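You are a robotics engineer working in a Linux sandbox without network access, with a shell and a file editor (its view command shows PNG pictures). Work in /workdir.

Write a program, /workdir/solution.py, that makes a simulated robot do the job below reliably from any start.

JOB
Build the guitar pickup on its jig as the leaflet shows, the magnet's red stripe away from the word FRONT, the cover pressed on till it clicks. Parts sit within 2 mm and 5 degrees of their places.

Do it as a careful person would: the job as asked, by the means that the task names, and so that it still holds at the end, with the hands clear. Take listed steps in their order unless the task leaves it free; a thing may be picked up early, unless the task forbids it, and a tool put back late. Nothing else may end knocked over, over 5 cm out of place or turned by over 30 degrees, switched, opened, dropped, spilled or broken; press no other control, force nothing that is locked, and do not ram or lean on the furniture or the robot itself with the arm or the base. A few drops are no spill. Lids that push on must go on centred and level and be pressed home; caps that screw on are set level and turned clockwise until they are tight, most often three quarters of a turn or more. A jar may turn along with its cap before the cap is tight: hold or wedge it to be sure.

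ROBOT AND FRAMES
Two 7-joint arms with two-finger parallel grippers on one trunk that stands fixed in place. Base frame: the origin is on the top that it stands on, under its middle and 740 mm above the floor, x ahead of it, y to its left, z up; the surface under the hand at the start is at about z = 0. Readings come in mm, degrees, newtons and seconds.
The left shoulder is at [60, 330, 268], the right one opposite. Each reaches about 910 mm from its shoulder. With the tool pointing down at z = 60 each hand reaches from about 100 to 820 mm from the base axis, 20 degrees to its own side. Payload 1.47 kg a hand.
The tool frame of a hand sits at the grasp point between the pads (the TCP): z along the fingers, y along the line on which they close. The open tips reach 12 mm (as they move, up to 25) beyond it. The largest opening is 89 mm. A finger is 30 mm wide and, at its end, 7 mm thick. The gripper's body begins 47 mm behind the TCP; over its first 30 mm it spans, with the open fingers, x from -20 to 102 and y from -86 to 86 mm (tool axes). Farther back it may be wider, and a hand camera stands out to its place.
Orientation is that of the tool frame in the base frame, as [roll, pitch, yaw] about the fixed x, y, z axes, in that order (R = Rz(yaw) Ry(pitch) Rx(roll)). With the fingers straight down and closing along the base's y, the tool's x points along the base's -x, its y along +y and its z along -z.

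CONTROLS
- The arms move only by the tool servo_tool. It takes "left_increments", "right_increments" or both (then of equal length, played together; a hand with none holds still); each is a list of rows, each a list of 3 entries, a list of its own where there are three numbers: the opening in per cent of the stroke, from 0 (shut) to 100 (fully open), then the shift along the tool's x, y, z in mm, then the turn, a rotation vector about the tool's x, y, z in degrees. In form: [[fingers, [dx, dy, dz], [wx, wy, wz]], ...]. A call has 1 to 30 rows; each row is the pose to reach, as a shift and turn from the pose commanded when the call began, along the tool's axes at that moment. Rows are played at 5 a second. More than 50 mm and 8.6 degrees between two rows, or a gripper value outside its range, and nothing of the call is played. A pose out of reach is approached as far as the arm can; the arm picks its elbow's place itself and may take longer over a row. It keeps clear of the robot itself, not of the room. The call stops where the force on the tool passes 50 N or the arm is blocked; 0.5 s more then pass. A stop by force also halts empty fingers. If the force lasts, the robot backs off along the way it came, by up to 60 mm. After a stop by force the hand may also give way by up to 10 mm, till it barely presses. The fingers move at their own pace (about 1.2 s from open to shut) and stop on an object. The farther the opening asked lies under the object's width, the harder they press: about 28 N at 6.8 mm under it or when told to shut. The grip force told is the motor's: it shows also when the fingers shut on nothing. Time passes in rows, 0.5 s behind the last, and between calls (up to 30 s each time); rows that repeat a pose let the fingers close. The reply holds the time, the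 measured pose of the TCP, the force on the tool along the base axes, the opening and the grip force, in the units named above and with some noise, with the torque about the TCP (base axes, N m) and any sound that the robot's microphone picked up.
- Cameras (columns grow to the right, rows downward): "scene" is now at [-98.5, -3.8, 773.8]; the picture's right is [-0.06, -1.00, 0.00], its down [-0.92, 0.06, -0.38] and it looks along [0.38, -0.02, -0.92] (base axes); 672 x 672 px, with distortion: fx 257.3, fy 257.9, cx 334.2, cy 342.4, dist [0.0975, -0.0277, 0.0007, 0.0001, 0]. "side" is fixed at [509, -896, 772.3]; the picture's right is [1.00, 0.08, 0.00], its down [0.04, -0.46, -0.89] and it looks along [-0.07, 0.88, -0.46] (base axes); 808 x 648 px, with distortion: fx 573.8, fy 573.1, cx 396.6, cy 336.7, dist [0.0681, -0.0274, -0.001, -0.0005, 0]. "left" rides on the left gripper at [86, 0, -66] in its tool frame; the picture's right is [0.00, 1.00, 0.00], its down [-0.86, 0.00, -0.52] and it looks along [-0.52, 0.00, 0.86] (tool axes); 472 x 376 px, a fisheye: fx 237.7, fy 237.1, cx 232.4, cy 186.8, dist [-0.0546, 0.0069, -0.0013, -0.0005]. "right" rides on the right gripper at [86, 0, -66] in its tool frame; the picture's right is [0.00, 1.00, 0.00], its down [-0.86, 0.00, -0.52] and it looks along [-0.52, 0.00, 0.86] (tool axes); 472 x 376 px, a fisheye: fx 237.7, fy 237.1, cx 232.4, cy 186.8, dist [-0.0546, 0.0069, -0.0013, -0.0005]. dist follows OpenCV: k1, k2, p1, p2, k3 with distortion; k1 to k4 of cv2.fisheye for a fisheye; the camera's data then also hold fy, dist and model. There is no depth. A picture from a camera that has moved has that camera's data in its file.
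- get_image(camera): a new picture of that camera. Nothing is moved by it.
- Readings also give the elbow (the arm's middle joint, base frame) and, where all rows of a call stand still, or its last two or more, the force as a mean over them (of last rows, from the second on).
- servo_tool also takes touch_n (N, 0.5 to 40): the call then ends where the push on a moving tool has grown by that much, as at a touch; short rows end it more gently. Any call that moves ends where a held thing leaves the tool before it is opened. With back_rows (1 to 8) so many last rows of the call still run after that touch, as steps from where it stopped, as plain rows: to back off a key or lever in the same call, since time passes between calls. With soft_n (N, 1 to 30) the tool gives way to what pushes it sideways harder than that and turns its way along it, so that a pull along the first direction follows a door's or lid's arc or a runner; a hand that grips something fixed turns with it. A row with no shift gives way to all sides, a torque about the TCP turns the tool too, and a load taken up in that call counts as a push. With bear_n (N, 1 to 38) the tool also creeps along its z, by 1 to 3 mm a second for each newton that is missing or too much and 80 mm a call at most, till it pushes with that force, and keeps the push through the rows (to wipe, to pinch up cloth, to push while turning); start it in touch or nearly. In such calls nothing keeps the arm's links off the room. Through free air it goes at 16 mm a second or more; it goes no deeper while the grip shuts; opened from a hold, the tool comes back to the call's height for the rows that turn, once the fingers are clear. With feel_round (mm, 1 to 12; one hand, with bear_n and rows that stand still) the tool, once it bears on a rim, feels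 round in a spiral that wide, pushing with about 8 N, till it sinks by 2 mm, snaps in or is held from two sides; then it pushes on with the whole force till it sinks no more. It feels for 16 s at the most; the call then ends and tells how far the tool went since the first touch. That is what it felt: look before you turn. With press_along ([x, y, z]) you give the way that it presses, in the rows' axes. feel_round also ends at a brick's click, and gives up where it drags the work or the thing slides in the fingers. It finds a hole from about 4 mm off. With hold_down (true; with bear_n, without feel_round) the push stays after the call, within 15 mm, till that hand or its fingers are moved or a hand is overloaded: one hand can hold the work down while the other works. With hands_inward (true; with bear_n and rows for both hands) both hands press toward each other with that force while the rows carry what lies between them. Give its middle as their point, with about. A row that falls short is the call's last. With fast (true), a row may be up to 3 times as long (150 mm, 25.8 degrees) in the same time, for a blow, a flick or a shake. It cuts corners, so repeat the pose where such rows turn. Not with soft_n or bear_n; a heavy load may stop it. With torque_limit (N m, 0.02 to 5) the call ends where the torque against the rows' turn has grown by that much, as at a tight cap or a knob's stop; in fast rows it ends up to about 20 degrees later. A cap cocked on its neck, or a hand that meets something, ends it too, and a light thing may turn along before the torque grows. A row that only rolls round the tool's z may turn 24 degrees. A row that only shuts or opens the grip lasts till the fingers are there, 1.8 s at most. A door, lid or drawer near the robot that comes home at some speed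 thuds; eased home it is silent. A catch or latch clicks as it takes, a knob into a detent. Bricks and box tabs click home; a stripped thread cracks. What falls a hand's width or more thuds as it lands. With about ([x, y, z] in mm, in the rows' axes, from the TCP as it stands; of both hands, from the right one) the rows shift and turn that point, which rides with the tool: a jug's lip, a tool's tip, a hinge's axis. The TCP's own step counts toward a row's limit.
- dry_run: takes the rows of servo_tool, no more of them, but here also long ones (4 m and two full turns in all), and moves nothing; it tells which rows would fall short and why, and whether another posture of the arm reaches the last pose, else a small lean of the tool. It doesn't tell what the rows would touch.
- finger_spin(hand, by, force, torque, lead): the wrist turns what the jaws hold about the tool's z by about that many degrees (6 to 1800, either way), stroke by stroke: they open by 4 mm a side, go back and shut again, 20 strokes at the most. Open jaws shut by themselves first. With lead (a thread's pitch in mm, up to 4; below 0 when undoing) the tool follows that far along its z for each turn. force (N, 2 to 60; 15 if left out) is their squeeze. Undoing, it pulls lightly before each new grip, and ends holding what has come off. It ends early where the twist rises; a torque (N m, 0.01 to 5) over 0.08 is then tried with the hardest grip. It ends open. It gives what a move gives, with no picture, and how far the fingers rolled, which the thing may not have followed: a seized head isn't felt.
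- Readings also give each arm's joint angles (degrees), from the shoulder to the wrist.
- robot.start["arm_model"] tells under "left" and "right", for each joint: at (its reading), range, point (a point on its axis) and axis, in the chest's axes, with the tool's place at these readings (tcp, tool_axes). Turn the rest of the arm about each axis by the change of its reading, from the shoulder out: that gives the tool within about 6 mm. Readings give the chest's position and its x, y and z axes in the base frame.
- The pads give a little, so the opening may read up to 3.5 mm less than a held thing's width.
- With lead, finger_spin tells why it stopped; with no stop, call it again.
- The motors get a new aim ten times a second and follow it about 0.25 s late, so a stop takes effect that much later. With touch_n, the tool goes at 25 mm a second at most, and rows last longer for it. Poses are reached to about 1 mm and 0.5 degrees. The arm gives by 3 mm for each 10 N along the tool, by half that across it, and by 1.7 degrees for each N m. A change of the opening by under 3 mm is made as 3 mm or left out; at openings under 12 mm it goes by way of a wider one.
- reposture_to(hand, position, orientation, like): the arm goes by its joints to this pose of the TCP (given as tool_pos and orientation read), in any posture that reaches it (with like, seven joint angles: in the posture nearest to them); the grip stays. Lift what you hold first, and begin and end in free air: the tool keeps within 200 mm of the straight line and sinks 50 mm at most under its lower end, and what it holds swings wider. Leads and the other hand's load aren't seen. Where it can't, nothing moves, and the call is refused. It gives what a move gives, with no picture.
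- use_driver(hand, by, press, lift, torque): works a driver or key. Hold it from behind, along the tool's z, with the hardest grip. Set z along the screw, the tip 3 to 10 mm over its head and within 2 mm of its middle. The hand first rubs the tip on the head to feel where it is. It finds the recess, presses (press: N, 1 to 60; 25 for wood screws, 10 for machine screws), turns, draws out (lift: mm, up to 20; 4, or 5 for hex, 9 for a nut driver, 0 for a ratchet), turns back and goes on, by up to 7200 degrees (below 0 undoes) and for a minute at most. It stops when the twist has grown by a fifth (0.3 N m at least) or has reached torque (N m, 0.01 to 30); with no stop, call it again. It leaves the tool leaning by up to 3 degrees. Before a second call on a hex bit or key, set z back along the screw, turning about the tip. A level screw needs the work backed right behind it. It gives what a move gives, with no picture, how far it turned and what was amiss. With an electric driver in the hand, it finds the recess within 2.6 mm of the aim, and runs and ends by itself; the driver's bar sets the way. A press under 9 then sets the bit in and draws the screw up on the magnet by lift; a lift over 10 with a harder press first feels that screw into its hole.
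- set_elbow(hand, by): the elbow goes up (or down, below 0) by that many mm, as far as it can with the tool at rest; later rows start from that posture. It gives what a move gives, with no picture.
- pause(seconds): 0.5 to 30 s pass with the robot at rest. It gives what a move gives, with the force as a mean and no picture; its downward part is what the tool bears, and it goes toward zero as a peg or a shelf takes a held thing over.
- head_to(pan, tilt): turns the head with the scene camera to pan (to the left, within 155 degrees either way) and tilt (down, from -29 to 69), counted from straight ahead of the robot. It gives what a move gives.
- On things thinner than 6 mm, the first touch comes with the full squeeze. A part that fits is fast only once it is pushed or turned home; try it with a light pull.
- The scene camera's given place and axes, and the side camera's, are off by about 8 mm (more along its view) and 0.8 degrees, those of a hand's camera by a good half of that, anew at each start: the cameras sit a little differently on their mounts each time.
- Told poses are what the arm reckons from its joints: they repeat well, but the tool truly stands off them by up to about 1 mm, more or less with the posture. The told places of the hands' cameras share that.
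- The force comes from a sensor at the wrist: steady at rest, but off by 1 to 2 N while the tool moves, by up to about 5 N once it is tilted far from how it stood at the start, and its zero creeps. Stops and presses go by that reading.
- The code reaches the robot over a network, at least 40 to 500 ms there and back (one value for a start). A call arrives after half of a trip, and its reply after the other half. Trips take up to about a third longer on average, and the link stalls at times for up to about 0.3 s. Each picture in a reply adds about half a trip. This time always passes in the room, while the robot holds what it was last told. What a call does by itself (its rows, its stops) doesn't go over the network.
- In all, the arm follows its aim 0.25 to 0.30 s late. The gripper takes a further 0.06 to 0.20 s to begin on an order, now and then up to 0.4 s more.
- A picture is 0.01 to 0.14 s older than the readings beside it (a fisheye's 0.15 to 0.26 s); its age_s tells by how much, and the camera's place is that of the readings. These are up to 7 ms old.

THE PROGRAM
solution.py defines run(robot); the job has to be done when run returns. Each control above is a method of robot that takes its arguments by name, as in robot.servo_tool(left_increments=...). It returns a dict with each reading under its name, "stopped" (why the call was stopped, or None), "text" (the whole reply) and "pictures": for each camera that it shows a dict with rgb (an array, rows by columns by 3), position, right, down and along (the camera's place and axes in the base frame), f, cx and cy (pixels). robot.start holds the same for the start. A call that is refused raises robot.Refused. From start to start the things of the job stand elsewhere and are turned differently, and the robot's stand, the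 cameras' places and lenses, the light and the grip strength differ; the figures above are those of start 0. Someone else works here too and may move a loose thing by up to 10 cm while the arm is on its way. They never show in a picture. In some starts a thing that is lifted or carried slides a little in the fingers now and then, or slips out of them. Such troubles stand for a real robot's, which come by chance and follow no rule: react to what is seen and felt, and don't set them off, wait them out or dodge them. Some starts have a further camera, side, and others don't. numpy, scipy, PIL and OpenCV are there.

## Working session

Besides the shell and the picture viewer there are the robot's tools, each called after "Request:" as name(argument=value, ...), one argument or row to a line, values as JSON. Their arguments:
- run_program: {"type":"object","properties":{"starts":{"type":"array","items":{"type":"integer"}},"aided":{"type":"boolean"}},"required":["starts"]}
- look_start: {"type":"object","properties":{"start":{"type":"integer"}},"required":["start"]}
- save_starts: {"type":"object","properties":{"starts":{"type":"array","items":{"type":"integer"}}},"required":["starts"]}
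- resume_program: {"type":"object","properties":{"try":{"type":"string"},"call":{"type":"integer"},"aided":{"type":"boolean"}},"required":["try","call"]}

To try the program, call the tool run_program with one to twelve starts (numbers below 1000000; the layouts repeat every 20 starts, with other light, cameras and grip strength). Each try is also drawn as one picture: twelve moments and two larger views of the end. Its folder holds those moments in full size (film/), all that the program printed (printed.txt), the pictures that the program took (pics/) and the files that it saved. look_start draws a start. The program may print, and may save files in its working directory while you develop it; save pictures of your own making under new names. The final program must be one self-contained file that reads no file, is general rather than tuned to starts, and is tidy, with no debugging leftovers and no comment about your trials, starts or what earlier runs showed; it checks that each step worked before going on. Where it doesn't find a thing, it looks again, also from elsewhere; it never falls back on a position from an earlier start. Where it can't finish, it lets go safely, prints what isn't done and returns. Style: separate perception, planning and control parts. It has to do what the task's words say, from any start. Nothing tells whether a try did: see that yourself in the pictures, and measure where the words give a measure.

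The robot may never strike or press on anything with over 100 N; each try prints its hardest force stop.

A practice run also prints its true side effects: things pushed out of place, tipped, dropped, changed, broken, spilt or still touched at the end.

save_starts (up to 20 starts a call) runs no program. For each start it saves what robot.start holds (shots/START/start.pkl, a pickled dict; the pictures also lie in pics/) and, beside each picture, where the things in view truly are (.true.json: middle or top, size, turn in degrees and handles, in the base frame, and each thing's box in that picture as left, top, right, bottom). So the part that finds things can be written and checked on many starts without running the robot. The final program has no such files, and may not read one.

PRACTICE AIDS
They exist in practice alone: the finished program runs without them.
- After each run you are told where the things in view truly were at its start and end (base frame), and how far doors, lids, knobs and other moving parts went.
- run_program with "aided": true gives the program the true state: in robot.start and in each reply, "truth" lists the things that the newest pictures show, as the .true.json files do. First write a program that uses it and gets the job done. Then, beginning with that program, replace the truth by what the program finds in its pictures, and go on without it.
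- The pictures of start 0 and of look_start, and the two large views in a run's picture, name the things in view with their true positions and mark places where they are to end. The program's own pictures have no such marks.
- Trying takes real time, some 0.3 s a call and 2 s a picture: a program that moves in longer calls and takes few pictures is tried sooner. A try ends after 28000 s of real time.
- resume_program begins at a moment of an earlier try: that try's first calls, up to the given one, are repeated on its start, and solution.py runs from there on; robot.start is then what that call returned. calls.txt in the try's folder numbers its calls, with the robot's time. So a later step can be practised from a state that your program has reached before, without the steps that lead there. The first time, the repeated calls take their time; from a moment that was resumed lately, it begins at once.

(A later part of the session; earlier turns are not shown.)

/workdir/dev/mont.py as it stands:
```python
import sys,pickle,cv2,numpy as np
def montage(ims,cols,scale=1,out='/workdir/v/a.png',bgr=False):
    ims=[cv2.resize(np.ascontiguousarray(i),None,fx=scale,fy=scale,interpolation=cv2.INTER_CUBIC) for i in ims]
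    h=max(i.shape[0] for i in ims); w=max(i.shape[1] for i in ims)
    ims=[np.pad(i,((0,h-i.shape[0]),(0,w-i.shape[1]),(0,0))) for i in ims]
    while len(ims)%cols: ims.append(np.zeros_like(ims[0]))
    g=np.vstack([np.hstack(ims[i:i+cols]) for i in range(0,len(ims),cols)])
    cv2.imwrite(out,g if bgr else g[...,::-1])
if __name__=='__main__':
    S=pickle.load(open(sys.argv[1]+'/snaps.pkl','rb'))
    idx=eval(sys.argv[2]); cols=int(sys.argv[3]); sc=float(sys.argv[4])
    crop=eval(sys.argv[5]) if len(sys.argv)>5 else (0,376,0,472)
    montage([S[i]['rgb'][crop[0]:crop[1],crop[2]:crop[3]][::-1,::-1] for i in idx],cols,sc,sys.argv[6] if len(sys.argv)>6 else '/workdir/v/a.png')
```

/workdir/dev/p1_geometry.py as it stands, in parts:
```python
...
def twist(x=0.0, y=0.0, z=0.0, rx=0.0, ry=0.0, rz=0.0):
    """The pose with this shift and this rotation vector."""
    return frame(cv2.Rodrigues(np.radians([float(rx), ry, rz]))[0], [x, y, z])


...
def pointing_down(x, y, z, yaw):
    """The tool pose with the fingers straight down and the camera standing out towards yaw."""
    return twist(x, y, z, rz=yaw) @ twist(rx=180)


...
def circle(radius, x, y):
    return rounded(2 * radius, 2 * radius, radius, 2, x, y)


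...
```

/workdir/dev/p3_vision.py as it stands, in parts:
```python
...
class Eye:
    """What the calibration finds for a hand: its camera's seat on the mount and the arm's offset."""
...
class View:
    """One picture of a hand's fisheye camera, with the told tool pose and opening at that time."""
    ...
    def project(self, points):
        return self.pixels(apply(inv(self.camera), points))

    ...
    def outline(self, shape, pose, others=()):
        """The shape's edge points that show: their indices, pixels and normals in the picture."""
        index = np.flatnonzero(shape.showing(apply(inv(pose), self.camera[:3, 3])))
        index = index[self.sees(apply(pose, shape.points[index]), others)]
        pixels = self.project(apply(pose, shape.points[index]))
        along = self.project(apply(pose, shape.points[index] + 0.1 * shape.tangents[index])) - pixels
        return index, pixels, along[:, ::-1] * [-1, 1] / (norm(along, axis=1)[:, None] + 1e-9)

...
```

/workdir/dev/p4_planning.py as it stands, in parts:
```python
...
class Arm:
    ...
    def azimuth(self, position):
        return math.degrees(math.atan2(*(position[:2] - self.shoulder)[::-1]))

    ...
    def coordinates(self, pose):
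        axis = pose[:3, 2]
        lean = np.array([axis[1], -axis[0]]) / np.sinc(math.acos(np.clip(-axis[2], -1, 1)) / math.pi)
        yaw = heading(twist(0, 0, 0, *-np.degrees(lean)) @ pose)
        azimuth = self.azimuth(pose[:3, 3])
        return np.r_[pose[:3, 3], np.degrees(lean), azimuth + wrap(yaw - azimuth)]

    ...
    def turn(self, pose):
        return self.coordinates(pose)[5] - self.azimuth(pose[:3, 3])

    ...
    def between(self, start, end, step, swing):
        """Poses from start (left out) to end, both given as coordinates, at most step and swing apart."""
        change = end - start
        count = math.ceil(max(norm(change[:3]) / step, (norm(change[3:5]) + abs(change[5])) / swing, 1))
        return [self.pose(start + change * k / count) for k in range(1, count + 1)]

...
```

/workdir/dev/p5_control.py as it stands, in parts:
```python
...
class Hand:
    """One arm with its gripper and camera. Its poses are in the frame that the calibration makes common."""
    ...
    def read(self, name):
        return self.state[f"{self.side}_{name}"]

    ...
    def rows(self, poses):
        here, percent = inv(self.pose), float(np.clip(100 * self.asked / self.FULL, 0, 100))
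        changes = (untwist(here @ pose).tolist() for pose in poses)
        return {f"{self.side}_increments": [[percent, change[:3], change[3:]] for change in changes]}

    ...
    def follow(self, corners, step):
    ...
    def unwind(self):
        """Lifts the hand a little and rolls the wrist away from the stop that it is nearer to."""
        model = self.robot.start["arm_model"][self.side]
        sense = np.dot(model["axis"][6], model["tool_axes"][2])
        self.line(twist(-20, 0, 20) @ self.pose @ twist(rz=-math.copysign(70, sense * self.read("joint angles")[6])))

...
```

Request:
run_program(
  starts=[22,23,25,26,27,29,30,31],
  aided=true,
)

```text
start 22: the program ran to its end; ended at 104 s after 62 calls; force stops 0; side effects: none; picture: runs/017_start22/film.png
truly, at the start (base frame, mm): pickup baseplate middle [113.0, 228.0, 11.0], turned -84.0 degrees; bar magnet middle [290.0, 180.0, 20.0], turned 90.0 degrees; black coil bobbin middle [404.0, 150.0, 6.0], turned 42.0 degrees; cream coil bobbin middle [156.0, -131.0, 15.0], turned 21.0 degrees; pickup cover middle [243.0, -132.0, 19.0], turned -56.0 degrees; guitar pickup leaflet middle [548.0, 63.0, 133.0], turned -89.0 degrees; pickup jig middle [245.0, 40.0, 22.0], turned -90.0 degrees; pickup work board middle [245.0, 40.0, 9.0], turned -90.0 degrees; blue pedal lead middle [264.0, 503.0, 4.0]; drum pad set volume knob middle [761.0, -220.0, 84.0], turned to 0.0 degrees (shut 0.0, open 270.0); blue patch plug middle [155.0, 482.0, 7.0], turned -90.0 degrees; red pedal lead middle [264.0, 587.0, 4.0]; blue patch plug middle [155.0, 524.0, 7.0], turned -90.0 degrees; red patch plug middle [155.0, 566.0, 7.0], turned -90.0 degrees
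truly, at the end (base frame, mm): pickup baseplate middle [113.0, 228.0, 11.0], turned -84.0 degrees; bar magnet middle [290.0, 180.0, 20.0], turned 90.0 degrees; black coil bobbin middle [404.0, 150.0, 6.0], turned 42.0 degrees; cream coil bobbin middle [156.0, -131.0, 15.0], turned 21.0 degrees; pickup cover middle [243.0, -132.0, 19.0], turned -56.0 degrees; yellow pedal lead middle [264.0, -423.0, 4.0]; blue pedal lead middle [264.0, 503.0, 4.0]; green pedal lead middle [264.0, -507.0, 4.0]; yellow patch plug middle [155.0, -402.0, 7.0], turned -90.0 degrees; yellow patch plug middle [155.0, -444.0, 7.0], turned -90.0 degrees; blue patch plug middle [155.0, 482.0, 7.0], turned -90.0 degrees; green patch plug middle [155.0, -486.0, 7.0], turned -90.0 degrees; blue patch plug middle [155.0, 524.0, 7.0], turned -90.0 degrees; red pedal lead middle [264.0, 587.0, 4.0]; green patch plug middle [155.0, -528.0, 7.0], turned -90.0 degrees; red patch plug middle [155.0, 566.0, 7.0], turned -90.0 degrees
truly, parts that move: drum pad set volume knob turns from 0 (shut) to 270 (open) degrees: 0 at the start, 0 to 0 on the way, 0 at the end
pickup baseplate ERR the right hand did not get through: None (-135, 58)
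pickup baseplate ERR the right hand did not get through: None (-60, 58)
{'right': np.float64(34.3), 'left': np.float64(34.8)}

start 23: the program ran to its end; ended at 120 s after 61 calls; force stops 0; side effects: none; picture: runs/017_start23/film.png
truly, at the start (base frame, mm): pickup baseplate middle [189.0, 96.0, 16.0], turned -2.0 degrees; bar magnet middle [340.0, 230.0, 20.0], turned 90.0 degrees; black coil bobbin middle [378.0, 230.0, 15.0], turned 110.0 degrees; cream coil bobbin middle [259.0, -127.0, 12.0], turned 23.0 degrees; pickup cover middle [297.0, -28.0, 19.0], turned 45.0 degrees; guitar pickup leaflet middle [576.0, 51.0, 133.0], turned -81.0 degrees; blue pedal lead middle [314.0, 553.0, 4.0]; pickup jig middle [295.0, 90.0, 22.0], turned -90.0 degrees; pickup work board middle [295.0, 90.0, 9.0], turned -90.0 degrees; blue patch plug middle [205.0, 532.0, 7.0], turned -90.0 degrees; red pedal lead middle [314.0, 637.0, 4.0]; blue patch plug middle [205.0, 574.0, 7.0], turned -90.0 degrees; red patch plug middle [205.0, 616.0, 7.0], turned -90.0 degrees
truly, at the end (base frame, mm): pickup baseplate middle [189.0, 96.0, 16.0], turned -2.0 degrees; bar magnet middle [340.0, 230.0, 20.0], turned 90.0 degrees; black coil bobbin middle [378.0, 230.0, 15.0], turned 110.0 degrees; cream coil bobbin middle [259.0, -127.0, 12.0], turned 23.0 degrees; pickup cover middle [297.0, -28.0, 19.0], turned 45.0 degrees; green pedal lead middle [314.0, -457.0, 4.0]; yellow pedal lead middle [314.0, -373.0, 4.0]; green patch plug middle [205.0, -436.0, 7.0], turned -90.0 degrees; yellow patch plug middle [205.0, -394.0, 7.0], turned -90.0 degrees; green patch plug middle [205.0, -478.0, 7.0], turned -90.0 degrees; yellow patch plug middle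 [205.0, -352.0, 7.0], turned -90.0 degrees; blue patch plug middle [205.0, 532.0, 7.0], turned -90.0 degrees; blue pedal lead middle [314.0, 553.0, 4.0]; blue patch plug middle [205.0, 574.0, 7.0], turned -90.0 degrees; red patch plug middle [205.0, 616.0, 7.0], turned -90.0 degrees; red pedal lead middle [314.0, 637.0, 4.0]
{'right': np.float64(34.8), 'left': np.float64(34.8)}

start 25: the program ran to its end; ended at 105 s after 60 calls; force stops 0; side effects: none; picture: runs/017_start25/film.png
truly, at the start (base frame, mm): pickup baseplate middle [232.0, 161.0, 20.0], turned -127.0 degrees; bar magnet middle [340.0, 130.0, 20.0], turned 90.0 degrees; black coil bobbin middle [433.0, -100.0, 6.0], turned -63.0 degrees; cream coil bobbin middle [158.0, 103.0, 6.0], turned -64.0 degrees; pickup cover middle [312.0, -210.0, 19.0], turned 146.0 degrees; guitar pickup leaflet middle [592.0, -20.0, 133.0], turned -94.0 degrees; pickup jig middle [295.0, -10.0, 22.0], turned -90.0 degrees; pickup work board middle [295.0, -10.0, 9.0], turned -90.0 degrees; blue pedal lead middle [314.0, 453.0, 4.0]; blue patch plug middle [205.0, 432.0, 7.0], turned -90.0 degrees; red pedal lead middle [314.0, 537.0, 4.0]; blue patch plug middle [205.0, 474.0, 7.0], turned -90.0 degrees
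truly, at the end (base frame, mm): pickup baseplate middle [232.0, 161.0, 20.0], turned -127.0 degrees; bar magnet middle [340.0, 130.0, 20.0], turned 90.0 degrees; black coil bobbin middle [433.0, -100.0, 6.0], turned -63.0 degrees; cream coil bobbin middle [158.0, 103.0, 6.0], turned -64.0 degrees; pickup cover middle [312.0, -210.0, 19.0], turned 146.0 degrees; blue pedal lead middle [314.0, 453.0, 4.0]; yellow pedal lead middle [314.0, -473.0, 4.0]; blue patch plug middle [205.0, 432.0, 7.0], turned -90.0 degrees; yellow patch plug middle [205.0, -452.0, 7.0], turned -90.0 degrees; blue patch plug middle [205.0, 474.0, 7.0], turned -90.0 degrees; yellow patch plug middle [205.0, -494.0, 7.0], turned -90.0 degrees; red pedal lead middle [314.0, 537.0, 4.0]; red patch plug middle [205.0, 516.0, 7.0], turned -90.0 degrees; green patch plug middle [205.0, -536.0, 7.0], turned -90.0 degrees; green pedal lead middle [314.0, -557.0, 4.0]; red patch plug middle [205.0, 558.0, 7.0], turned -90.0 degrees
truly, parts that move: drum pad set volume knob turns from 0 (shut) to 270 (open) degrees: 0 at the start, 0 to 0 on the way, 0 at the end
{'right': np.float64(34.5), 'left': np.float64(34.7)}

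start 26: the program ran to its end; ended at 101 s after 60 calls; force stops 0; side effects: none; picture: runs/017_start26/film.png
truly, at the start (base frame, mm): pickup baseplate middle [257.0, 217.0, 20.0], turned 145.0 degrees; bar magnet middle [340.0, 180.0, 20.0], turned 90.0 degrees; black coil bobbin middle [445.0, 166.0, 6.0], turned 53.0 degrees; cream coil bobbin middle [170.0, -75.0, 11.0], turned -147.0 degrees; pickup cover middle [281.0, -130.0, 19.0], turned -29.0 degrees; guitar pickup leaflet middle [607.0, -14.0, 133.0], turned -88.0 degrees; pickup jig middle [295.0, 40.0, 22.0], turned -90.0 degrees; pickup work board middle [295.0, 40.0, 9.0], turned -90.0 degrees; blue pedal lead middle [314.0, 503.0, 4.0]; blue patch plug middle [205.0, 482.0, 7.0], turned -90.0 degrees; drum pad set volume knob middle [811.0, -220.0, 84.0], turned to 0.0 degrees (shut 0.0, open 270.0); blue patch plug middle [205.0, 524.0, 7.0], turned -90.0 degrees; yellow pedal lead middle [314.0, -423.0, 4.0]; red pedal lead middle [314.0, 587.0, 4.0]
truly, at the end (base frame, mm): pickup baseplate middle [257.0, 217.0, 20.0], turned 145.0 degrees; bar magnet middle [340.0, 180.0, 20.0], turned 90.0 degrees; black coil bobbin middle [445.0, 166.0, 6.0], turned 53.0 degrees; cream coil bobbin middle [170.0, -75.0, 11.0], turned -146.0 degrees; pickup cover middle [281.0, -130.0, 19.0], turned -29.0 degrees; yellow pedal lead middle [314.0, -423.0, 4.0]; yellow patch plug middle [205.0, -402.0, 7.0], turned -90.0 degrees; yellow patch plug middle [205.0, -444.0, 7.0], turned -90.0 degrees; green pedal lead middle [314.0, -507.0, 4.0]; blue pedal lead middle [314.0, 503.0, 4.0]; blue patch plug middle [205.0, 482.0, 7.0], turned -90.0 degrees; green patch plug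 middle [205.0, -486.0, 7.0], turned -90.0 degrees; blue patch plug middle [205.0, 524.0, 7.0], turned -90.0 degrees; green patch plug middle [205.0, -528.0, 7.0], turned -90.0 degrees; red patch plug middle [205.0, 566.0, 7.0], turned -90.0 degrees; red pedal lead middle [314.0, 587.0, 4.0]
truly, parts that move: drum pad set volume knob turns from 0 (shut) to 270 (open) degrees: 0 at the start, 0 to 0 on the way, 0 at the end
{'right': np.float64(34.5), 'left': np.float64(35.0)}

start 27: the program ran to its end; ended at 122 s after 61 calls; force stops 0; side effects: none; picture: runs/017_start27/film.png
truly, at the start (base frame, mm): pickup baseplate middle [209.0, 136.0, 20.0], turned 104.0 degrees; bar magnet middle [340.0, 130.0, 20.0], turned 90.0 degrees; black coil bobbin middle [387.0, -185.0, 15.0], turned -89.0 degrees; cream coil bobbin middle [189.0, -51.0, 15.0], turned -92.0 degrees; pickup cover middle [293.0, -150.0, 19.0], turned -90.0 degrees; guitar pickup leaflet middle [563.0, -102.0, 133.0], turned -100.0 degrees; pickup jig middle [295.0, -10.0, 22.0], turned -90.0 degrees; pickup work board middle [295.0, -10.0, 9.0], turned -90.0 degrees; yellow pedal lead middle [314.0, -473.0, 4.0]; yellow patch plug middle [205.0, -452.0, 7.0], turned -90.0 degrees; blue pedal lead middle [314.0, 453.0, 4.0]
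truly, at the end (base frame, mm): pickup baseplate middle [209.0, 136.0, 20.0], turned 104.0 degrees; bar magnet middle [340.0, 130.0, 20.0], turned 90.0 degrees; black coil bobbin middle [387.0, -185.0, 15.0], turned -89.0 degrees; cream coil bobbin middle [189.0, -51.0, 15.0], turned -92.0 degrees; pickup cover middle [293.0, -150.0, 19.0], turned -90.0 degrees; blue pedal lead middle [314.0, 453.0, 4.0]; yellow pedal lead middle [314.0, -473.0, 4.0]; blue patch plug middle [205.0, 432.0, 7.0], turned -90.0 degrees; yellow patch plug middle [205.0, -452.0, 7.0], turned -90.0 degrees; blue patch plug middle [205.0, 474.0, 7.0], turned -90.0 degrees; yellow patch plug middle [205.0, -494.0, 7.0], turned -90.0 degrees; red pedal lead middle [314.0, 537.0, 4.0]; red patch plug middle [205.0, 516.0, 7.0], turned -90.0 degrees; green patch plug middle [205.0, -536.0, 7.0], turned -90.0 degrees; green pedal lead middle [314.0, -557.0, 4.0]; red patch plug middle [205.0, 558.0, 7.0], turned -90.0 degrees
{'right': np.float64(34.8), 'left': np.float64(35.0)}

start 29: the program ran to its end; ended at 95 s after 62 calls; force stops 0; side effects: none; picture: runs/017_start29/film.png
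truly, at the start (base frame, mm): pickup baseplate middle [156.0, 56.0, 16.0], turned -129.0 degrees; bar magnet middle [340.0, 230.0, 20.0], turned 90.0 degrees; black coil bobbin middle [438.0, 0.0, 6.0], turned -96.0 degrees; cream coil bobbin middle [313.0, -136.0, 6.0], turned 24.0 degrees; pickup cover middle [283.0, -37.0, 19.0], turned 16.0 degrees; guitar pickup leaflet middle [586.0, 68.0, 133.0], turned -93.0 degrees; pickup jig middle [295.0, 90.0, 22.0], turned -90.0 degrees; pickup work board middle [295.0, 90.0, 9.0], turned -90.0 degrees; yellow pedal lead middle [314.0, -373.0, 4.0]; yellow patch plug middle [205.0, -352.0, 7.0], turned -90.0 degrees
truly, at the end (base frame, mm): pickup baseplate middle [156.0, 56.0, 16.0], turned -129.0 degrees; bar magnet middle [340.0, 230.0, 20.0], turned 90.0 degrees; black coil bobbin middle [440.0, -94.0, 6.0], turned -95.0 degrees; cream coil bobbin middle [313.0, -136.0, 6.0], turned 24.0 degrees; pickup cover middle [283.0, -37.0, 19.0], turned 16.0 degrees; green pedal lead middle [314.0, -457.0, 4.0]; yellow pedal lead middle [314.0, -373.0, 4.0]; green patch plug middle [205.0, -436.0, 7.0], turned -90.0 degrees; yellow patch plug middle [205.0, -394.0, 7.0], turned -90.0 degrees; green patch plug middle [205.0, -478.0, 7.0], turned -90.0 degrees; yellow patch plug middle [205.0, -352.0, 7.0], turned -90.0 degrees; blue patch plug middle [205.0, 532.0, 7.0], turned -90.0 degrees; blue pedal lead middle [314.0, 553.0, 4.0]; blue patch plug middle [205.0, 574.0, 7.0], turned -90.0 degrees; red patch plug middle [205.0, 616.0, 7.0], turned -90.0 degrees; red pedal lead middle [314.0, 637.0, 4.0]
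truly, parts that move: drum pad set volume knob turns from 0 (shut) to 270 (open) degrees: 0 at the start, 0 to 0 on the way, 0 at the end
{'right': np.float64(34.5), 'left': np.float64(34.7)}

start 30: the program ran to its end; ended at 107 s after 61 calls; force stops 0; side effects: none; picture: runs/017_start30/film.png
truly, at the start (base frame, mm): pickup baseplate middle [174.0, 37.0, 16.0], turned -24.0 degrees; bar magnet middle [340.0, 130.0, 20.0], turned 90.0 degrees; black coil bobbin middle [436.0, -181.0, 6.0], turned 171.0 degrees; cream coil bobbin middle [180.0, -44.0, 12.0], turned -115.0 degrees; pickup cover middle [302.0, -196.0, 19.0], turned -76.0 degrees; guitar pickup leaflet middle [579.0, -15.0, 133.0], turned -91.0 degrees; pickup jig middle [295.0, -10.0, 22.0], turned -90.0 degrees; pickup work board middle [295.0, -10.0, 9.0], turned -90.0 degrees; yellow pedal lead middle [314.0, -473.0, 4.0]; yellow patch plug middle [205.0, -452.0, 7.0], turned -90.0 degrees; yellow patch plug middle [205.0, -494.0, 7.0], turned -90.0 degrees; green pedal lead middle [314.0, -557.0, 4.0]; blue pedal lead middle [314.0, 453.0, 4.0]; green patch plug middle [205.0, -536.0, 7.0], turned -90.0 degrees
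truly, at the end (base frame, mm): pickup baseplate middle [174.0, 37.0, 16.0], turned -24.0 degrees; bar magnet middle [340.0, 130.0, 20.0], turned 90.0 degrees; black coil bobbin middle [436.0, -181.0, 6.0], turned 171.0 degrees; cream coil bobbin middle [179.0, -44.0, 12.0], turned -114.0 degrees; pickup cover middle [302.0, -196.0, 19.0], turned -76.0 degrees; blue pedal lead middle [314.0, 453.0, 4.0]; yellow pedal lead middle [314.0, -473.0, 4.0]; blue patch plug middle [205.0, 432.0, 7.0], turned -90.0 degrees; yellow patch plug middle [205.0, -452.0, 7.0], turned -90.0 degrees; blue patch plug middle [205.0, 474.0, 7.0], turned -90.0 degrees; yellow patch plug middle [205.0, -494.0, 7.0], turned -90.0 degrees; red pedal lead middle [314.0, 537.0, 4.0]; red patch plug middle [205.0, 516.0, 7.0], turned -90.0 degrees; green pedal lead middle [314.0, -557.0, 4.0]; green patch plug middle [205.0, -536.0, 7.0], turned -90.0 degrees; red patch plug middle [205.0, 558.0, 7.0], turned -90.0 degrees
{'right': np.float64(34.5), 'left': np.float64(35.3)}

start 31: the program ran to its end; ended at 101 s after 62 calls; force stops 0; side effects: none; picture: runs/017_start31/film.png
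truly, at the start (base frame, mm): pickup baseplate middle [188.0, 73.0, 16.0], turned -127.0 degrees; bar magnet middle [340.0, 130.0, 20.0], turned 90.0 degrees; black coil bobbin middle [451.0, 35.0, 6.0], turned -158.0 degrees; cream coil bobbin middle [157.0, 215.0, 6.0], turned -89.0 degrees; pickup cover middle [293.0, -150.0, 19.0], turned -90.0 degrees; pickup jig middle [295.0, -10.0, 22.0], turned -90.0 degrees; guitar pickup leaflet middle [595.0, 23.0, 133.0], turned -91.0 degrees; pickup work board middle [295.0, -10.0, 9.0], turned -90.0 degrees; blue pedal lead middle [314.0, 453.0, 4.0]; blue patch plug middle [205.0, 432.0, 7.0], turned -90.0 degrees; blue patch plug middle [205.0, 474.0, 7.0], turned -90.0 degrees; red pedal lead middle [314.0, 537.0, 4.0]
truly, at the end (base frame, mm): pickup baseplate middle [188.0, 73.0, 16.0], turned -127.0 degrees; bar magnet middle [340.0, 130.0, 20.0], turned 90.0 degrees; black coil bobbin middle [451.0, 35.0, 6.0], turned -158.0 degrees; cream coil bobbin middle [157.0, 215.0, 6.0], turned -89.0 degrees; pickup cover middle [293.0, -150.0, 19.0], turned -90.0 degrees; blue pedal lead middle [314.0, 453.0, 4.0]; yellow pedal lead middle [314.0, -473.0, 4.0]; blue patch plug middle [205.0, 432.0, 7.0], turned -90.0 degrees; yellow patch plug middle [205.0, -452.0, 7.0], turned -90.0 degrees; blue patch plug middle [205.0, 474.0, 7.0], turned -90.0 degrees; yellow patch plug middle [205.0, -494.0, 7.0], turned -90.0 degrees; red pedal lead middle [314.0, 537.0, 4.0]; red patch plug middle [205.0, 516.0, 7.0], turned -90.0 degrees; green patch plug middle [205.0, -536.0, 7.0], turned -90.0 degrees; green pedal lead middle [314.0, -557.0, 4.0]; red patch plug middle [205.0, 558.0, 7.0], turned -90.0 degrees
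{'right': np.float64(35.1), 'left': np.float64(34.9)}
```

Request:
run_program(
  starts=[32,33,34,35,36,37,39],
  aided=true,
)

```text
start 32: the program crashed; ended at 80 s after 49 calls; force stops 0; side effects: none; picture: runs/018_start32/film.png
truly, at the start (base frame, mm): pickup baseplate middle [111.0, -11.0, 11.0], turned -91.0 degrees; bar magnet middle [290.0, 180.0, 20.0], turned 90.0 degrees; black coil bobbin middle [383.0, -37.0, 6.0], turned -67.0 degrees; cream coil bobbin middle [118.0, -150.0, 6.0], turned -110.0 degrees; pickup cover middle [248.0, -112.0, 19.0], turned -43.0 degrees; guitar pickup leaflet middle [525.0, 130.0, 133.0], turned -92.0 degrees; pickup jig middle [245.0, 40.0, 22.0], turned -90.0 degrees; pickup work board middle [245.0, 40.0, 9.0], turned -90.0 degrees; yellow pedal lead middle [264.0, -423.0, 4.0]; yellow patch plug middle [155.0, -402.0, 7.0], turned -90.0 degrees; drum pad set volume knob middle [761.0, -220.0, 84.0], turned to 0.0 degrees (shut 0.0, open 270.0); green pedal lead middle [264.0, -507.0, 4.0]; yellow patch plug middle [155.0, -444.0, 7.0], turned -90.0 degrees; drum pad set power switch middle [756.0, -370.0, 90.0], turned to -0.0 degrees (shut 0.0, open 36.0)
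truly, at the end (base frame, mm): pickup baseplate middle [111.0, -11.0, 11.0], turned -91.0 degrees; bar magnet middle [290.0, 180.0, 20.0], turned 90.0 degrees; black coil bobbin middle [383.0, -37.0, 6.0], turned -67.0 degrees; cream coil bobbin middle [118.0, -150.0, 6.0], turned -110.0 degrees; pickup cover middle [248.0, -112.0, 19.0], turned -43.0 degrees; pickup jig middle [245.0, 40.0, 22.0], turned -90.0 degrees; pickup work board middle [245.0, 40.0, 9.0], turned -90.0 degrees; yellow pedal lead middle [264.0, -423.0, 4.0]; guitar pickup leaflet middle [525.0, 130.0, 133.0], turned -92.0 degrees; green pedal lead middle [264.0, -507.0, 4.0]; yellow patch plug middle [155.0, -402.0, 7.0], turned -90.0 degrees; yellow patch plug middle [155.0, -444.0, 7.0], turned -90.0 degrees; green patch plug middle [155.0, -486.0, 7.0], turned -90.0 degrees; green patch plug middle [155.0, -528.0, 7.0], turned -90.0 degrees; patch chart middle [99.0, -23.0, -182.0], turned -90.0 degrees
truly, parts that move: drum pad set volume knob turns from 0 (shut) to 270 (open) degrees: 0 at the start, 0 to 0 on the way, 0 at the end; drum pad set power switch turns from 0 (shut) to 36 (open) degrees: -0 at the start, -0 to -0 on the way, -0 at the end
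Traceback (most recent call last):
  File "solution.py", line 601, in run
    _,i,j=min(pairs)
          ~~~^^^^^^^
ValueError: min() iterable argument is empty

start 33: the program ran to its end; ended at 91 s after 59 calls; force stops 0; side effects: none; picture: runs/018_start33/film.png
truly, at the start (base frame, mm): pickup baseplate middle [145.0, 38.0, 16.0], turned -38.0 degrees; bar magnet middle [290.0, 180.0, 20.0], turned 90.0 degrees; black coil bobbin middle [316.0, -150.0, 15.0], turned 84.0 degrees; cream coil bobbin middle [120.0, -72.0, 11.0], turned -41.0 degrees; pickup cover middle [252.0, -153.0, 19.0], turned -116.0 degrees; guitar pickup leaflet middle [516.0, 34.0, 133.0], turned -96.0 degrees; pickup jig middle [245.0, 40.0, 22.0], turned -90.0 degrees; pickup work board middle [245.0, 40.0, 9.0], turned -90.0 degrees; yellow pedal lead middle [264.0, -423.0, 4.0]; drum pad set volume knob middle [761.0, -220.0, 84.0], turned to 0.0 degrees (shut 0.0, open 270.0); yellow patch plug middle [155.0, -402.0, 7.0], turned -90.0 degrees; green pedal lead middle [264.0, -507.0, 4.0]; yellow patch plug middle [155.0, -444.0, 7.0], turned -90.0 degrees
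truly, at the end (base frame, mm): pickup baseplate middle [145.0, 38.0, 16.0], turned -38.0 degrees; bar magnet middle [290.0, 180.0, 20.0], turned 90.0 degrees; black coil bobbin middle [316.0, -150.0, 15.0], turned 84.0 degrees; cream coil bobbin middle [120.0, -72.0, 11.0], turned -41.0 degrees; pickup cover middle [252.0, -153.0, 19.0], turned -116.0 degrees; yellow pedal lead middle [264.0, -423.0, 4.0]; blue pedal lead middle [264.0, 503.0, 4.0]; green pedal lead middle [264.0, -507.0, 4.0]; yellow patch plug middle [155.0, -402.0, 7.0], turned -90.0 degrees; yellow patch plug middle [155.0, -444.0, 7.0], turned -90.0 degrees; green patch plug middle [155.0, -486.0, 7.0], turned -90.0 degrees; red pedal lead middle [264.0, 587.0, 4.0]; green patch plug middle [155.0, -528.0, 7.0], turned -90.0 degrees; red patch plug middle [155.0, 566.0, 7.0], turned -90.0 degrees; red patch plug middle [155.0, 608.0, 7.0], turned -90.0 degrees
truly, parts that move: drum pad set volume knob turns from 0 (shut) to 270 (open) degrees: 0 at the start, 0 to 0 on the way, 0 at the end
{'right': np.float64(34.8), 'left': np.float64(34.8)}

start 34: the program ran to its end; ended at 101 s after 61 calls; force stops 0; side effects: none; picture: runs/018_start34/film.png
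truly, at the start (base frame, mm): pickup baseplate middle [87.0, 71.0, 16.0], turned 22.0 degrees; bar magnet middle [240.0, 180.0, 20.0], turned 90.0 degrees; black coil bobbin middle [355.0, -38.0, 6.0], turned -110.0 degrees; cream coil bobbin middle [145.0, -133.0, 15.0], turned -107.0 degrees; pickup cover middle [193.0, -100.0, 19.0], turned -90.0 degrees; guitar pickup leaflet middle [493.0, -16.0, 133.0], turned -89.0 degrees; pickup jig middle [195.0, 40.0, 22.0], turned -90.0 degrees; pickup work board middle [195.0, 40.0, 9.0], turned -90.0 degrees; drum pad set volume knob middle [711.0, -220.0, 84.0], turned to 0.0 degrees (shut 0.0, open 270.0); blue pedal lead middle [214.0, 503.0, 4.0]; yellow pedal lead middle [214.0, -423.0, 4.0]
truly, at the end (base frame, mm): pickup baseplate middle [87.0, 71.0, 16.0], turned 22.0 degrees; bar magnet middle [240.0, 180.0, 20.0], turned 90.0 degrees; black coil bobbin middle [355.0, -38.0, 6.0], turned -110.0 degrees; cream coil bobbin middle [145.0, -133.0, 15.0], turned -107.0 degrees; pickup cover middle [193.0, -100.0, 19.0], turned -90.0 degrees; yellow pedal lead middle [214.0, -423.0, 4.0]; green pedal lead middle [214.0, -507.0, 4.0]; blue pedal lead middle [214.0, 503.0, 4.0]; yellow patch plug middle [105.0, -402.0, 7.0], turned -90.0 degrees; yellow patch plug middle [105.0, -444.0, 7.0], turned -90.0 degrees; green patch plug middle [105.0, -486.0, 7.0], turned -90.0 degrees; red pedal lead middle [214.0, 587.0, 4.0]; blue patch plug middle [105.0, 482.0, 7.0], turned -90.0 degrees; green patch plug middle [105.0, -528.0, 7.0], turned -90.0 degrees; red patch plug middle [105.0, 608.0, 7.0], turned -90.0 degrees
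truly, parts that move: drum pad set volume knob turns from 0 (shut) to 270 (open) degrees: 0 at the start, 0 to 0 on the way, 0 at the end
{'right': np.float64(34.4), 'left': np.float64(34.8)}

start 35: the program ran to its end; ended at 113 s after 61 calls; force stops 0; side effects: none; picture: runs/018_start35/film.png
truly, at the start (base frame, mm): pickup baseplate middle [161.0, 25.0, 16.0], turned -33.0 degrees; bar magnet middle [340.0, 130.0, 20.0], turned 90.0 degrees; black coil bobbin middle [456.0, -62.0, 6.0], turned -176.0 degrees; cream coil bobbin middle [209.0, -82.0, 15.0], turned 106.0 degrees; pickup cover middle [305.0, -188.0, 19.0], turned 26.0 degrees; pickup jig middle [295.0, -10.0, 22.0], turned -90.0 degrees; guitar pickup leaflet middle [605.0, -37.0, 133.0], turned -92.0 degrees; pickup work board middle [295.0, -10.0, 9.0], turned -90.0 degrees; yellow pedal lead middle [314.0, -473.0, 4.0]; yellow patch plug middle [205.0, -452.0, 7.0], turned -90.0 degrees; blue pedal lead middle [314.0, 453.0, 4.0]; blue patch plug middle [205.0, 432.0, 7.0], turned -90.0 degrees
truly, at the end (base frame, mm): pickup baseplate middle [161.0, 25.0, 16.0], turned -33.0 degrees; bar magnet middle [340.0, 130.0, 20.0], turned 90.0 degrees; black coil bobbin middle [456.0, -62.0, 6.0], turned -176.0 degrees; cream coil bobbin middle [209.0, -82.0, 15.0], turned 106.0 degrees; pickup cover middle [305.0, -188.0, 19.0], turned 26.0 degrees; blue pedal lead middle [314.0, 453.0, 4.0]; yellow pedal lead middle [314.0, -473.0, 4.0]; blue patch plug middle [205.0, 432.0, 7.0], turned -90.0 degrees; yellow patch plug middle [205.0, -452.0, 7.0], turned -90.0 degrees; blue patch plug middle [205.0, 474.0, 7.0], turned -90.0 degrees; yellow patch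 plug middle [205.0, -494.0, 7.0], turned -90.0 degrees; red pedal lead middle [314.0, 537.0, 4.0]; green patch plug middle [205.0, -536.0, 7.0], turned -90.0 degrees; green pedal lead middle [314.0, -557.0, 4.0]; red patch plug middle [205.0, 558.0, 7.0], turned -90.0 degrees; green patch plug middle [205.0, -578.0, 7.0], turned -90.0 degrees
truly, parts that move: drum pad set volume knob turns from 0 (shut) to 270 (open) degrees: 0 at the start, 0 to 0 on the way, 0 at the end
{'right': np.float64(35.3), 'left': np.float64(34.6)}

start 36: the program ran to its end; ended at 104 s after 60 calls; force stops 0; side effects: none; picture: runs/018_start36/film.png
truly, at the start (base frame, mm): pickup baseplate middle [161.0, 232.0, 11.0], turned 63.0 degrees; bar magnet middle [340.0, 180.0, 20.0], turned 90.0 degrees; black coil bobbin middle [454.0, -50.0, 6.0], turned -133.0 degrees; cream coil bobbin middle [157.0, -154.0, 6.0], turned 118.0 degrees; pickup cover middle [285.0, -153.0, 19.0], turned 6.0 degrees; pickup jig middle [295.0, 40.0, 22.0], turned -90.0 degrees; pickup work board middle [295.0, 40.0, 9.0], turned -90.0 degrees; guitar pickup leaflet middle [604.0, -11.0, 133.0], turned -91.0 degrees; blue pedal lead middle [314.0, 503.0, 4.0]; blue patch plug middle [205.0, 482.0, 7.0], turned -90.0 degrees
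truly, at the end (base frame, mm): pickup baseplate middle [161.0, 232.0, 11.0], turned 63.0 degrees; bar magnet middle [340.0, 180.0, 20.0], turned 90.0 degrees; black coil bobbin middle [454.0, -50.0, 6.0], turned -133.0 degrees; cream coil bobbin middle [157.0, -154.0, 6.0], turned 118.0 degrees; pickup cover middle [285.0, -153.0, 19.0], turned 6.0 degrees; yellow pedal lead middle [314.0, -423.0, 4.0]; yellow patch plug middle [205.0, -402.0, 7.0], turned -90.0 degrees; yellow patch plug middle [205.0, -444.0, 7.0], turned -90.0 degrees; green pedal lead middle [314.0, -507.0, 4.0]; blue pedal lead middle [314.0, 503.0, 4.0]; green patch plug middle [205.0, -486.0, 7.0], turned -90.0 degrees; blue patch plug middle [205.0, 482.0, 7.0], turned -90.0 degrees; green patch plug middle [205.0, -528.0, 7.0], turned -90.0 degrees; blue patch plug middle [205.0, 524.0, 7.0], turned -90.0 degrees; red patch plug middle [205.0, 566.0, 7.0], turned -90.0 degrees; red pedal lead middle [314.0, 587.0, 4.0]
truly, parts that move: drum pad set volume knob turns from 0 (shut) to 270 (open) degrees: 0 at the start, 0 to 0 on the way, 0 at the end; teal box left front ear turns from 90 (shut) to 0 (open) degrees: -0 at the start, -0 to -0 on the way, -0 at the end; teal box left side turns from 90 (shut) to 0 (open) degrees: 0 at the start, 0 to 0 on the way, 0 at the end; teal box front wall turns from 90 (shut) to 0 (open) degrees: -0 at the start, -0 to -0 on the way, -0 at the end; teal box left back ear turns from 90 (shut) to 0 (open) degrees: 0 at the start, 0 to 0 on the way, 0 at the end
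{'right': np.float64(34.8), 'left': np.float64(34.7)}

start 37: the program ran to its end; ended at 96 s after 60 calls; force stops 0; side effects: none; picture: runs/018_start37/film.png
truly, at the start (base frame, mm): pickup baseplate middle [270.0, 139.0, 20.0], turned 179.0 degrees; bar magnet middle [340.0, 180.0, 20.0], turned 90.0 degrees; black coil bobbin middle [421.0, -154.0, 11.0], turned 45.0 degrees; cream coil bobbin middle [200.0, 72.0, 15.0], turned -169.0 degrees; pickup cover middle [293.0, -100.0, 19.0], turned -90.0 degrees; guitar pickup leaflet middle [580.0, 98.0, 133.0], turned -89.0 degrees; pickup jig middle [295.0, 40.0, 22.0], turned -90.0 degrees; pickup work board middle [295.0, 40.0, 9.0], turned -90.0 degrees; blue pedal lead middle [314.0, 503.0, 4.0]; blue patch plug middle [205.0, 482.0, 7.0], turned -90.0 degrees
truly, at the end (base frame, mm): pickup baseplate middle [270.0, 139.0, 20.0], turned 179.0 degrees; bar magnet middle [340.0, 180.0, 20.0], turned 90.0 degrees; black coil bobbin middle [421.0, -154.0, 11.0], turned 45.0 degrees; cream coil bobbin middle [200.0, 72.0, 15.0], turned -169.0 degrees; pickup cover middle [293.0, -100.0, 19.0], turned -90.0 degrees; yellow pedal lead middle [314.0, -423.0, 4.0]; yellow patch plug middle [205.0, -402.0, 7.0], turned -90.0 degrees; yellow patch plug middle [205.0, -444.0, 7.0], turned -90.0 degrees; green pedal lead middle [314.0, -507.0, 4.0]; blue pedal lead middle [314.0, 503.0, 4.0]; blue patch plug middle [205.0, 482.0, 7.0], turned -90.0 degrees; green patch plug middle [205.0, -486.0, 7.0], turned -90.0 degrees; green patch plug middle [205.0, -528.0, 7.0], turned -90.0 degrees; red patch plug middle [205.0, 566.0, 7.0], turned -90.0 degrees; red pedal lead middle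 [314.0, 587.0, 4.0]; red patch plug middle [205.0, 608.0, 7.0], turned -90.0 degrees
{'right': np.float64(35.2), 'left': np.float64(34.8)}

start 39: the program ran to its end; ended at 108 s after 59 calls; force stops 0; side effects: none; picture: runs/018_start39/film.png
truly, at the start (base frame, mm): pickup baseplate middle [157.0, 96.0, 11.0], turned -85.0 degrees; bar magnet middle [340.0, 130.0, 20.0], turned 90.0 degrees; black coil bobbin middle [446.0, 56.0, 6.0], turned 145.0 degrees; cream coil bobbin middle [201.0, -10.0, 15.0], turned -123.0 degrees; pickup cover middle [293.0, -150.0, 19.0], turned -90.0 degrees; guitar pickup leaflet middle [600.0, 64.0, 133.0], turned -90.0 degrees; pickup jig middle [295.0, -10.0, 22.0], turned -90.0 degrees; pickup work board middle [295.0, -10.0, 9.0], turned -90.0 degrees; blue pedal lead middle [314.0, 453.0, 4.0]; blue patch plug middle [205.0, 432.0, 7.0], turned -90.0 degrees; yellow pedal lead middle [314.0, -473.0, 4.0]; blue patch plug middle [205.0, 474.0, 7.0], turned -90.0 degrees; yellow patch plug middle [205.0, -452.0, 7.0], turned -90.0 degrees; red pedal lead middle [314.0, 537.0, 4.0]; drum pad set volume knob middle [811.0, -270.0, 84.0], turned to 0.0 degrees (shut 0.0, open 270.0)
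truly, at the end (base frame, mm): pickup baseplate middle [157.0, 96.0, 11.0], turned -85.0 degrees; bar magnet middle [340.0, 130.0, 20.0], turned 90.0 degrees; black coil bobbin middle [446.0, 56.0, 6.0], turned 145.0 degrees; cream coil bobbin middle [201.0, -10.0, 15.0], turned -123.0 degrees; pickup cover middle [293.0, -150.0, 19.0], turned -90.0 degrees; blue pedal lead middle [314.0, 453.0, 4.0]; yellow pedal lead middle [314.0, -473.0, 4.0]; blue patch plug middle [205.0, 432.0, 7.0], turned -90.0 degrees; yellow patch plug middle [205.0, -452.0, 7.0], turned -90.0 degrees; blue patch plug middle [205.0, 474.0, 7.0], turned -90.0 degrees; yellow patch plug middle [205.0, -494.0, 7.0], turned -90.0 degrees; red patch plug middle [205.0, 516.0, 7.0], turned -90.0 degrees; red pedal lead middle [314.0, 537.0, 4.0]; green patch plug middle [205.0, -536.0, 7.0], turned -90.0 degrees; green pedal lead middle [314.0, -557.0, 4.0]; green patch plug middle [205.0, -578.0, 7.0], turned -90.0 degrees
truly, parts that move: drum pad set volume knob turns from 0 (shut) to 270 (open) degrees: 0 at the start, 0 to 0 on the way, 0 at the end
{'right': np.float64(34.4), 'left': np.float64(34.6)}
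```

```bash
cd /workdir; cat dev/fk.py; cat > dev/lib.py <<'E'
import sys,pickle,os,glob,time
for _f in os.environ.get('PARTS','p1_geometry p2_models p3_vision p4_planning').split():
    exec(compile(open(f'/workdir/dev/{_f}.py').read(),f'/workdir/dev/{_f}.py','exec'))
sys.path.insert(0,'/workdir/dev')
from mont import montage
np.set_printoptions(suppress=True,precision=2,linewidth=200)
def show(T): return np.round(np.r_[T[:3,3],Rotation.from_matrix(T[:3,:3]).as_euler('xyz',degrees=True)],1)
SETS={int(p.split('start')[1].split('/')[0])%20:p for p in sorted(glob.glob('/workdir/runs/01[2-8]*/data.pkl'))}
NAMES={'baseplate':'pickup baseplate','magnet':'bar magnet','black':'black coil bobbin','cream':'cream coil bobbin','cover':'pickup cover'}
def load(k):
    D=pickle.load(open(SETS[k],'rb')); D['eyes']={s:Eye() for s in ('left','right')}
    D['views']=[View(s,D['eyes'][s['side']],s['tool'],s['opening']) for s in D['shots']]
    for v,s in zip(D['views'],D['shots']): v.tag,v.side,v.truth=s['tag'],s['side'],{t['name']:t for t in s['truth']}
    D['true']={t['name']:t for t in D['truth']}
    return D
def overlay(view,things,zoom=6,pad=12,others=(),box=None,dots=True,gain=1.0,size=None):
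    pts=[view.outline(s,p,[o for o in [*things,*others] if o[0] is not s or o[1] is not p])[1] for s,p in things]
    allp=np.vstack(pts+[view.project(things[0][1][None,:3,3])])
    if box is None:
        lo=np.maximum(allp.min(0)-pad,0).astype(int); hi=(allp.max(0)+pad).astype(int)
    else: lo,hi=np.array(box[:2]),np.array(box[2:])
    lo=np.minimum(lo,[460,364]); hi=np.maximum(hi,lo+4)
    im=np.clip(255*(view.image[lo[1]:hi[1],lo[0]:hi[0]]/255)**(1/gain),0,255).astype(np.uint8)
    if size: zoom=size/max(im.shape[:2])
    im=cv2.resize(im,None,fx=zoom,fy=zoom,interpolation=cv2.INTER_CUBIC)
    if dots:
      for k,p in enumerate(pts):
        for q in p:
            cv2.circle(im,tuple(np.round(((q-lo+0.5)*zoom-0.5)*16).astype(int)),14,[(0,255,0),(255,0,255),(0,255,255),(255,255,0),(255,0,0)][k%5],-1,cv2.LINE_AA,4)
    return np.ascontiguousarray(im[::-1,::-1])
E
cat > dev/s3.py <<'E'
exec(open('/workdir/dev/lib.py').read())
print(SETS.keys())
D=load(2)
for s in D['shots']: print(s['tag'],s['side'],show(s['tool']),s['joints'])
print(D['truth'][0]); print(D['true']['guitar pickup leaflet'])
E
python3 dev/s3.py
```

```text
from lib import *
from scipy.optimize import least_squares
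st=pickle.load(open(f'/workdir/shots/19/start.pkl','rb'))
def fk(q,side='left'):
    m=st['arm_model'][side]; T=np.eye(4)
    for a,p,ax,qq in zip(m['at'],m['point'],m['axis'],q):
        ax=np.array(ax)/norm(ax); R=cv2.Rodrigues(ax*np.radians(qq-a))[0]; T=T@frame(R,np.array(p)-R@p)
    return twist(z=268)@T@frame(np.array(m['tool_axes']).T,m['tcp'])
if __name__=='__main__':
    print(show(fk(st['left_joint angles'])),st['left_tool_pos'],st['left_joint angles'])
    for z in (30,70,110,230):
      for lean in (0,-15,15,50):
        row=[]
        for r in (150,200,250,300,350,400,450,500,600,700):
            G=twist(60+r,330,z,ry=-lean)@pointing_down(0,0,0,0)
            f=lambda x:untwist(inv(G)@fk([x[0],x[1],0,x[2],0,x[3],x[4]]))
            s=least_squares(f,[0,10,120,40,0]); row.append(f'{r}:{s.x[1]:.0f}/{s.x[2]:.0f}/{s.x[3]:.0f}'+('!' if s.cost>1 else ''))
        print(z,lean,' '.join(row))
dict_keys([0, 1, 4, 8, 18, 2, 3, 5, 6, 7, 9, 10, 11, 13, 14, 15, 16, 17, 19])
over left [ 219.3  149.8  230.6 -179.8   -0.2  179.7] [52.6, -49.0, -3.5, 155.4, -2.4, 73.5, -129.3]
over right [ 220.1 -150.2  230.4  179.9   -0.3 -179.9] [44.2, -48.7, 3.1, 155.3, 2.8, 73.6, -134.6]
cal right [ 235.7   36.8   81.9 -179.8    0.  -161.8] [46.6, 2.7, 17.9, 141.0, -1.6, 36.6, -132.4]
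cal right [ 244.5   40.   189.7 -180.     0.2  153.5] [44.4, -8.6, 18.6, 132.4, 3.1, 55.7, -92.4]
cal right [ 241.5   49.8   82.  -179.6   -0.1  108.5] [43.4, 5.3, 20.8, 137.9, -2.5, 37.4, -42.3]
cal right [254.7  43.5  82.  179.9  -0.2  18.3] [46.6, 5.0, 15.9, 138.2, -2.6, 37.0, 46.2]
cal right [ 244.5   38.6  190.3 -179.9   -0.1  -26.3] [45.6, -8.8, 17.4, 132.6, 3.1, 55.7, 87.3]
cal right [248.9  31.2  81.8 179.6   0.  -71.6] [42.7, 2.9, 19.6, 140.7, -1.3, 36.8, 134.9]
pickup baseplate right [ 129.4  204.9   59.9 -179.7    0.2  -52.2] [62.4, 27.7, 21.7, 111.7, -14.7, 42.9, 144.9]
pickup baseplate right [ 129.9  206.    60.  -179.7    0.2  -48.8] [61.9, 27.9, 22.3, 111.5, -15.1, 43.0, 141.7]
bar magnet right [ 293.4  170.4   75.2 -179.8   -0.1  -69.2] [51.6, 27.3, 14.8, 107.9, -9.7, 45.9, 140.8]
bar magnet right [299.9 181.2  75.  179.7   0.1   5.8] [39.7, 32.2, 28.8, 103.8, -19.9, 49.4, 72.1]
cal left [234.9  41.9  82.2 180.   -0.1 167.4] [60.4, -9.8, -1.8, 154.9, -0.5, 35.0, -133.6]
cal left [ 245.    39.5  190.   179.8    0.2 -147.4] [53.3, -21.8, 4.1, 144.9, 1.6, 57.0, -91.2]
cal left [ 243.    30.6   81.3  179.7    0.  -102.7] [47.1, -7.1, 11.7, 152.1, 2.9, 35.1, -46.4]
cal left [255.3  37.4  82.5 179.8  -0.3 -12.2] [37.7, -7.7, 19.1, 152.4, 4.4, 34.7, 40.8]
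cal left [ 244.4   39.8  190.2 -179.9    0.2   32.3] [35.4, -23.5, 20.8, 145.0, 9.9, 57.6, 81.5]
cal left [247.2  49.8  82.2 179.9   0.1  77.6] [25.7, -11.5, 31.9, 155.0, 10.6, 35.2, 126.0]
black coil bobbin left [401.8 161.1  58.3 179.9   0.  107.4] [7.2, 2.1, 19.0, 147.2, -1.5, 30.8, 134.9]
black coil bobbin left [ 412.6  154.3   57.9 -179.7    0.    32.3] [4.9, 4.5, 21.3, 144.2, -3.4, 32.0, 61.3]
cream coil bobbin left [ 165.1 -134.5   66.5 -179.9   -0.2  -17.9] [38.2, 20.2, 39.7, 126.0, -20.4, 40.1, 74.0]
cream coil bobbin left [ 155.7 -140.4   67.5  179.9   -0.4  -93.6] [26.1, 26.5, 53.9, 124.6, -31.5, 43.2, 7.1]
pickup cover left [ 243.9 -142.4   67.2  179.9    0.1  -83.4] [23.4, 29.5, 48.0, 118.0, -30.6, 45.8, 6.5]
pickup cover left [ 234.  -136.    67.3  179.9    0.4 -158.4] [12.6, 36.5, 61.5, 118.9, -43.2, 50.8, -59.1]
{'name': 'pickup baseplate', 'centre': [113.0, 228.0, 11.0], 'size': [85.0, 32.0, 22.0], 'yaw': -84.0, 'tilt': 0, 'foot_top_z': [0.0, 22.0]}
{'name': 'guitar pickup leaflet', 'centre': [548.0, 63.0, 133.0], 'size': [420.0, 193.0, 265.0], 'yaw': -89.0, 'tilt': 0, 'foot_top_z': [0.0, 265.0]}
```

```bash
cd /workdir; cat > dev/d2.py <<'E'

def run(robot):
    st=robot.start; L,R=Hand(robot,'left'),Hand(robot,'right')
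    def go(h,g): h.follow([h.arm.coordinates(h.pose),h.arm.coordinates(g)],35)
    for h in (L,R): h.unwind()
    park={L:pointing_down(300,420,280,-90),R:pointing_down(300,-420,280,90)}
    for h in (L,R): go(h,park[h])
    def probe(h,G,lift=60):
        cs=[h.arm.coordinates(p) for p in (h.pose,twist(z=lift)@G,G)]
        poses=[p for a,b in zip(cs,cs[1:]) for p in h.arm.between(a,b,200,50)]
        t=robot.dry_run(**h.rows(poses))['text']
        return 'ok' if 'short' not in t else f'[{len(poses)}]'+t.split('fall short:')[1][:170]
    for h,y in ((R,50),(L,50)):
        h.asked=40
        go(h,pointing_down(280,y,150,h.arm.azimuth(np.array([280,y]))))
        for yaw in (-84,96,6,186):
            print(h.side,yaw,round(h.arm.turn(pointing_down(113,228,28,yaw))),probe(h,pointing_down(113,228,28,yaw)))
        for yaw in (-84,96):
            for lean in (-30,-15,15,30):
                print(h.side,yaw,'lean',lean,probe(h,pointing_down(113,228,28,yaw)@twist(ry=lean)))
        for x in (80,110,140,170):
            print(h.side,x,''.join('.' if probe(h,pointing_down(x,y,28,h.arm.azimuth(np.array([x,y]))))=='ok' else 'X' for y in range(-300,301,30)))
        go(h,park[h])
E
cat dev/p1_geometry.py dev/p2_models.py dev/p3_vision.py dev/p4_planning.py dev/p5_control.py dev/d2.py > solution.py
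```

```text
(no output)
```

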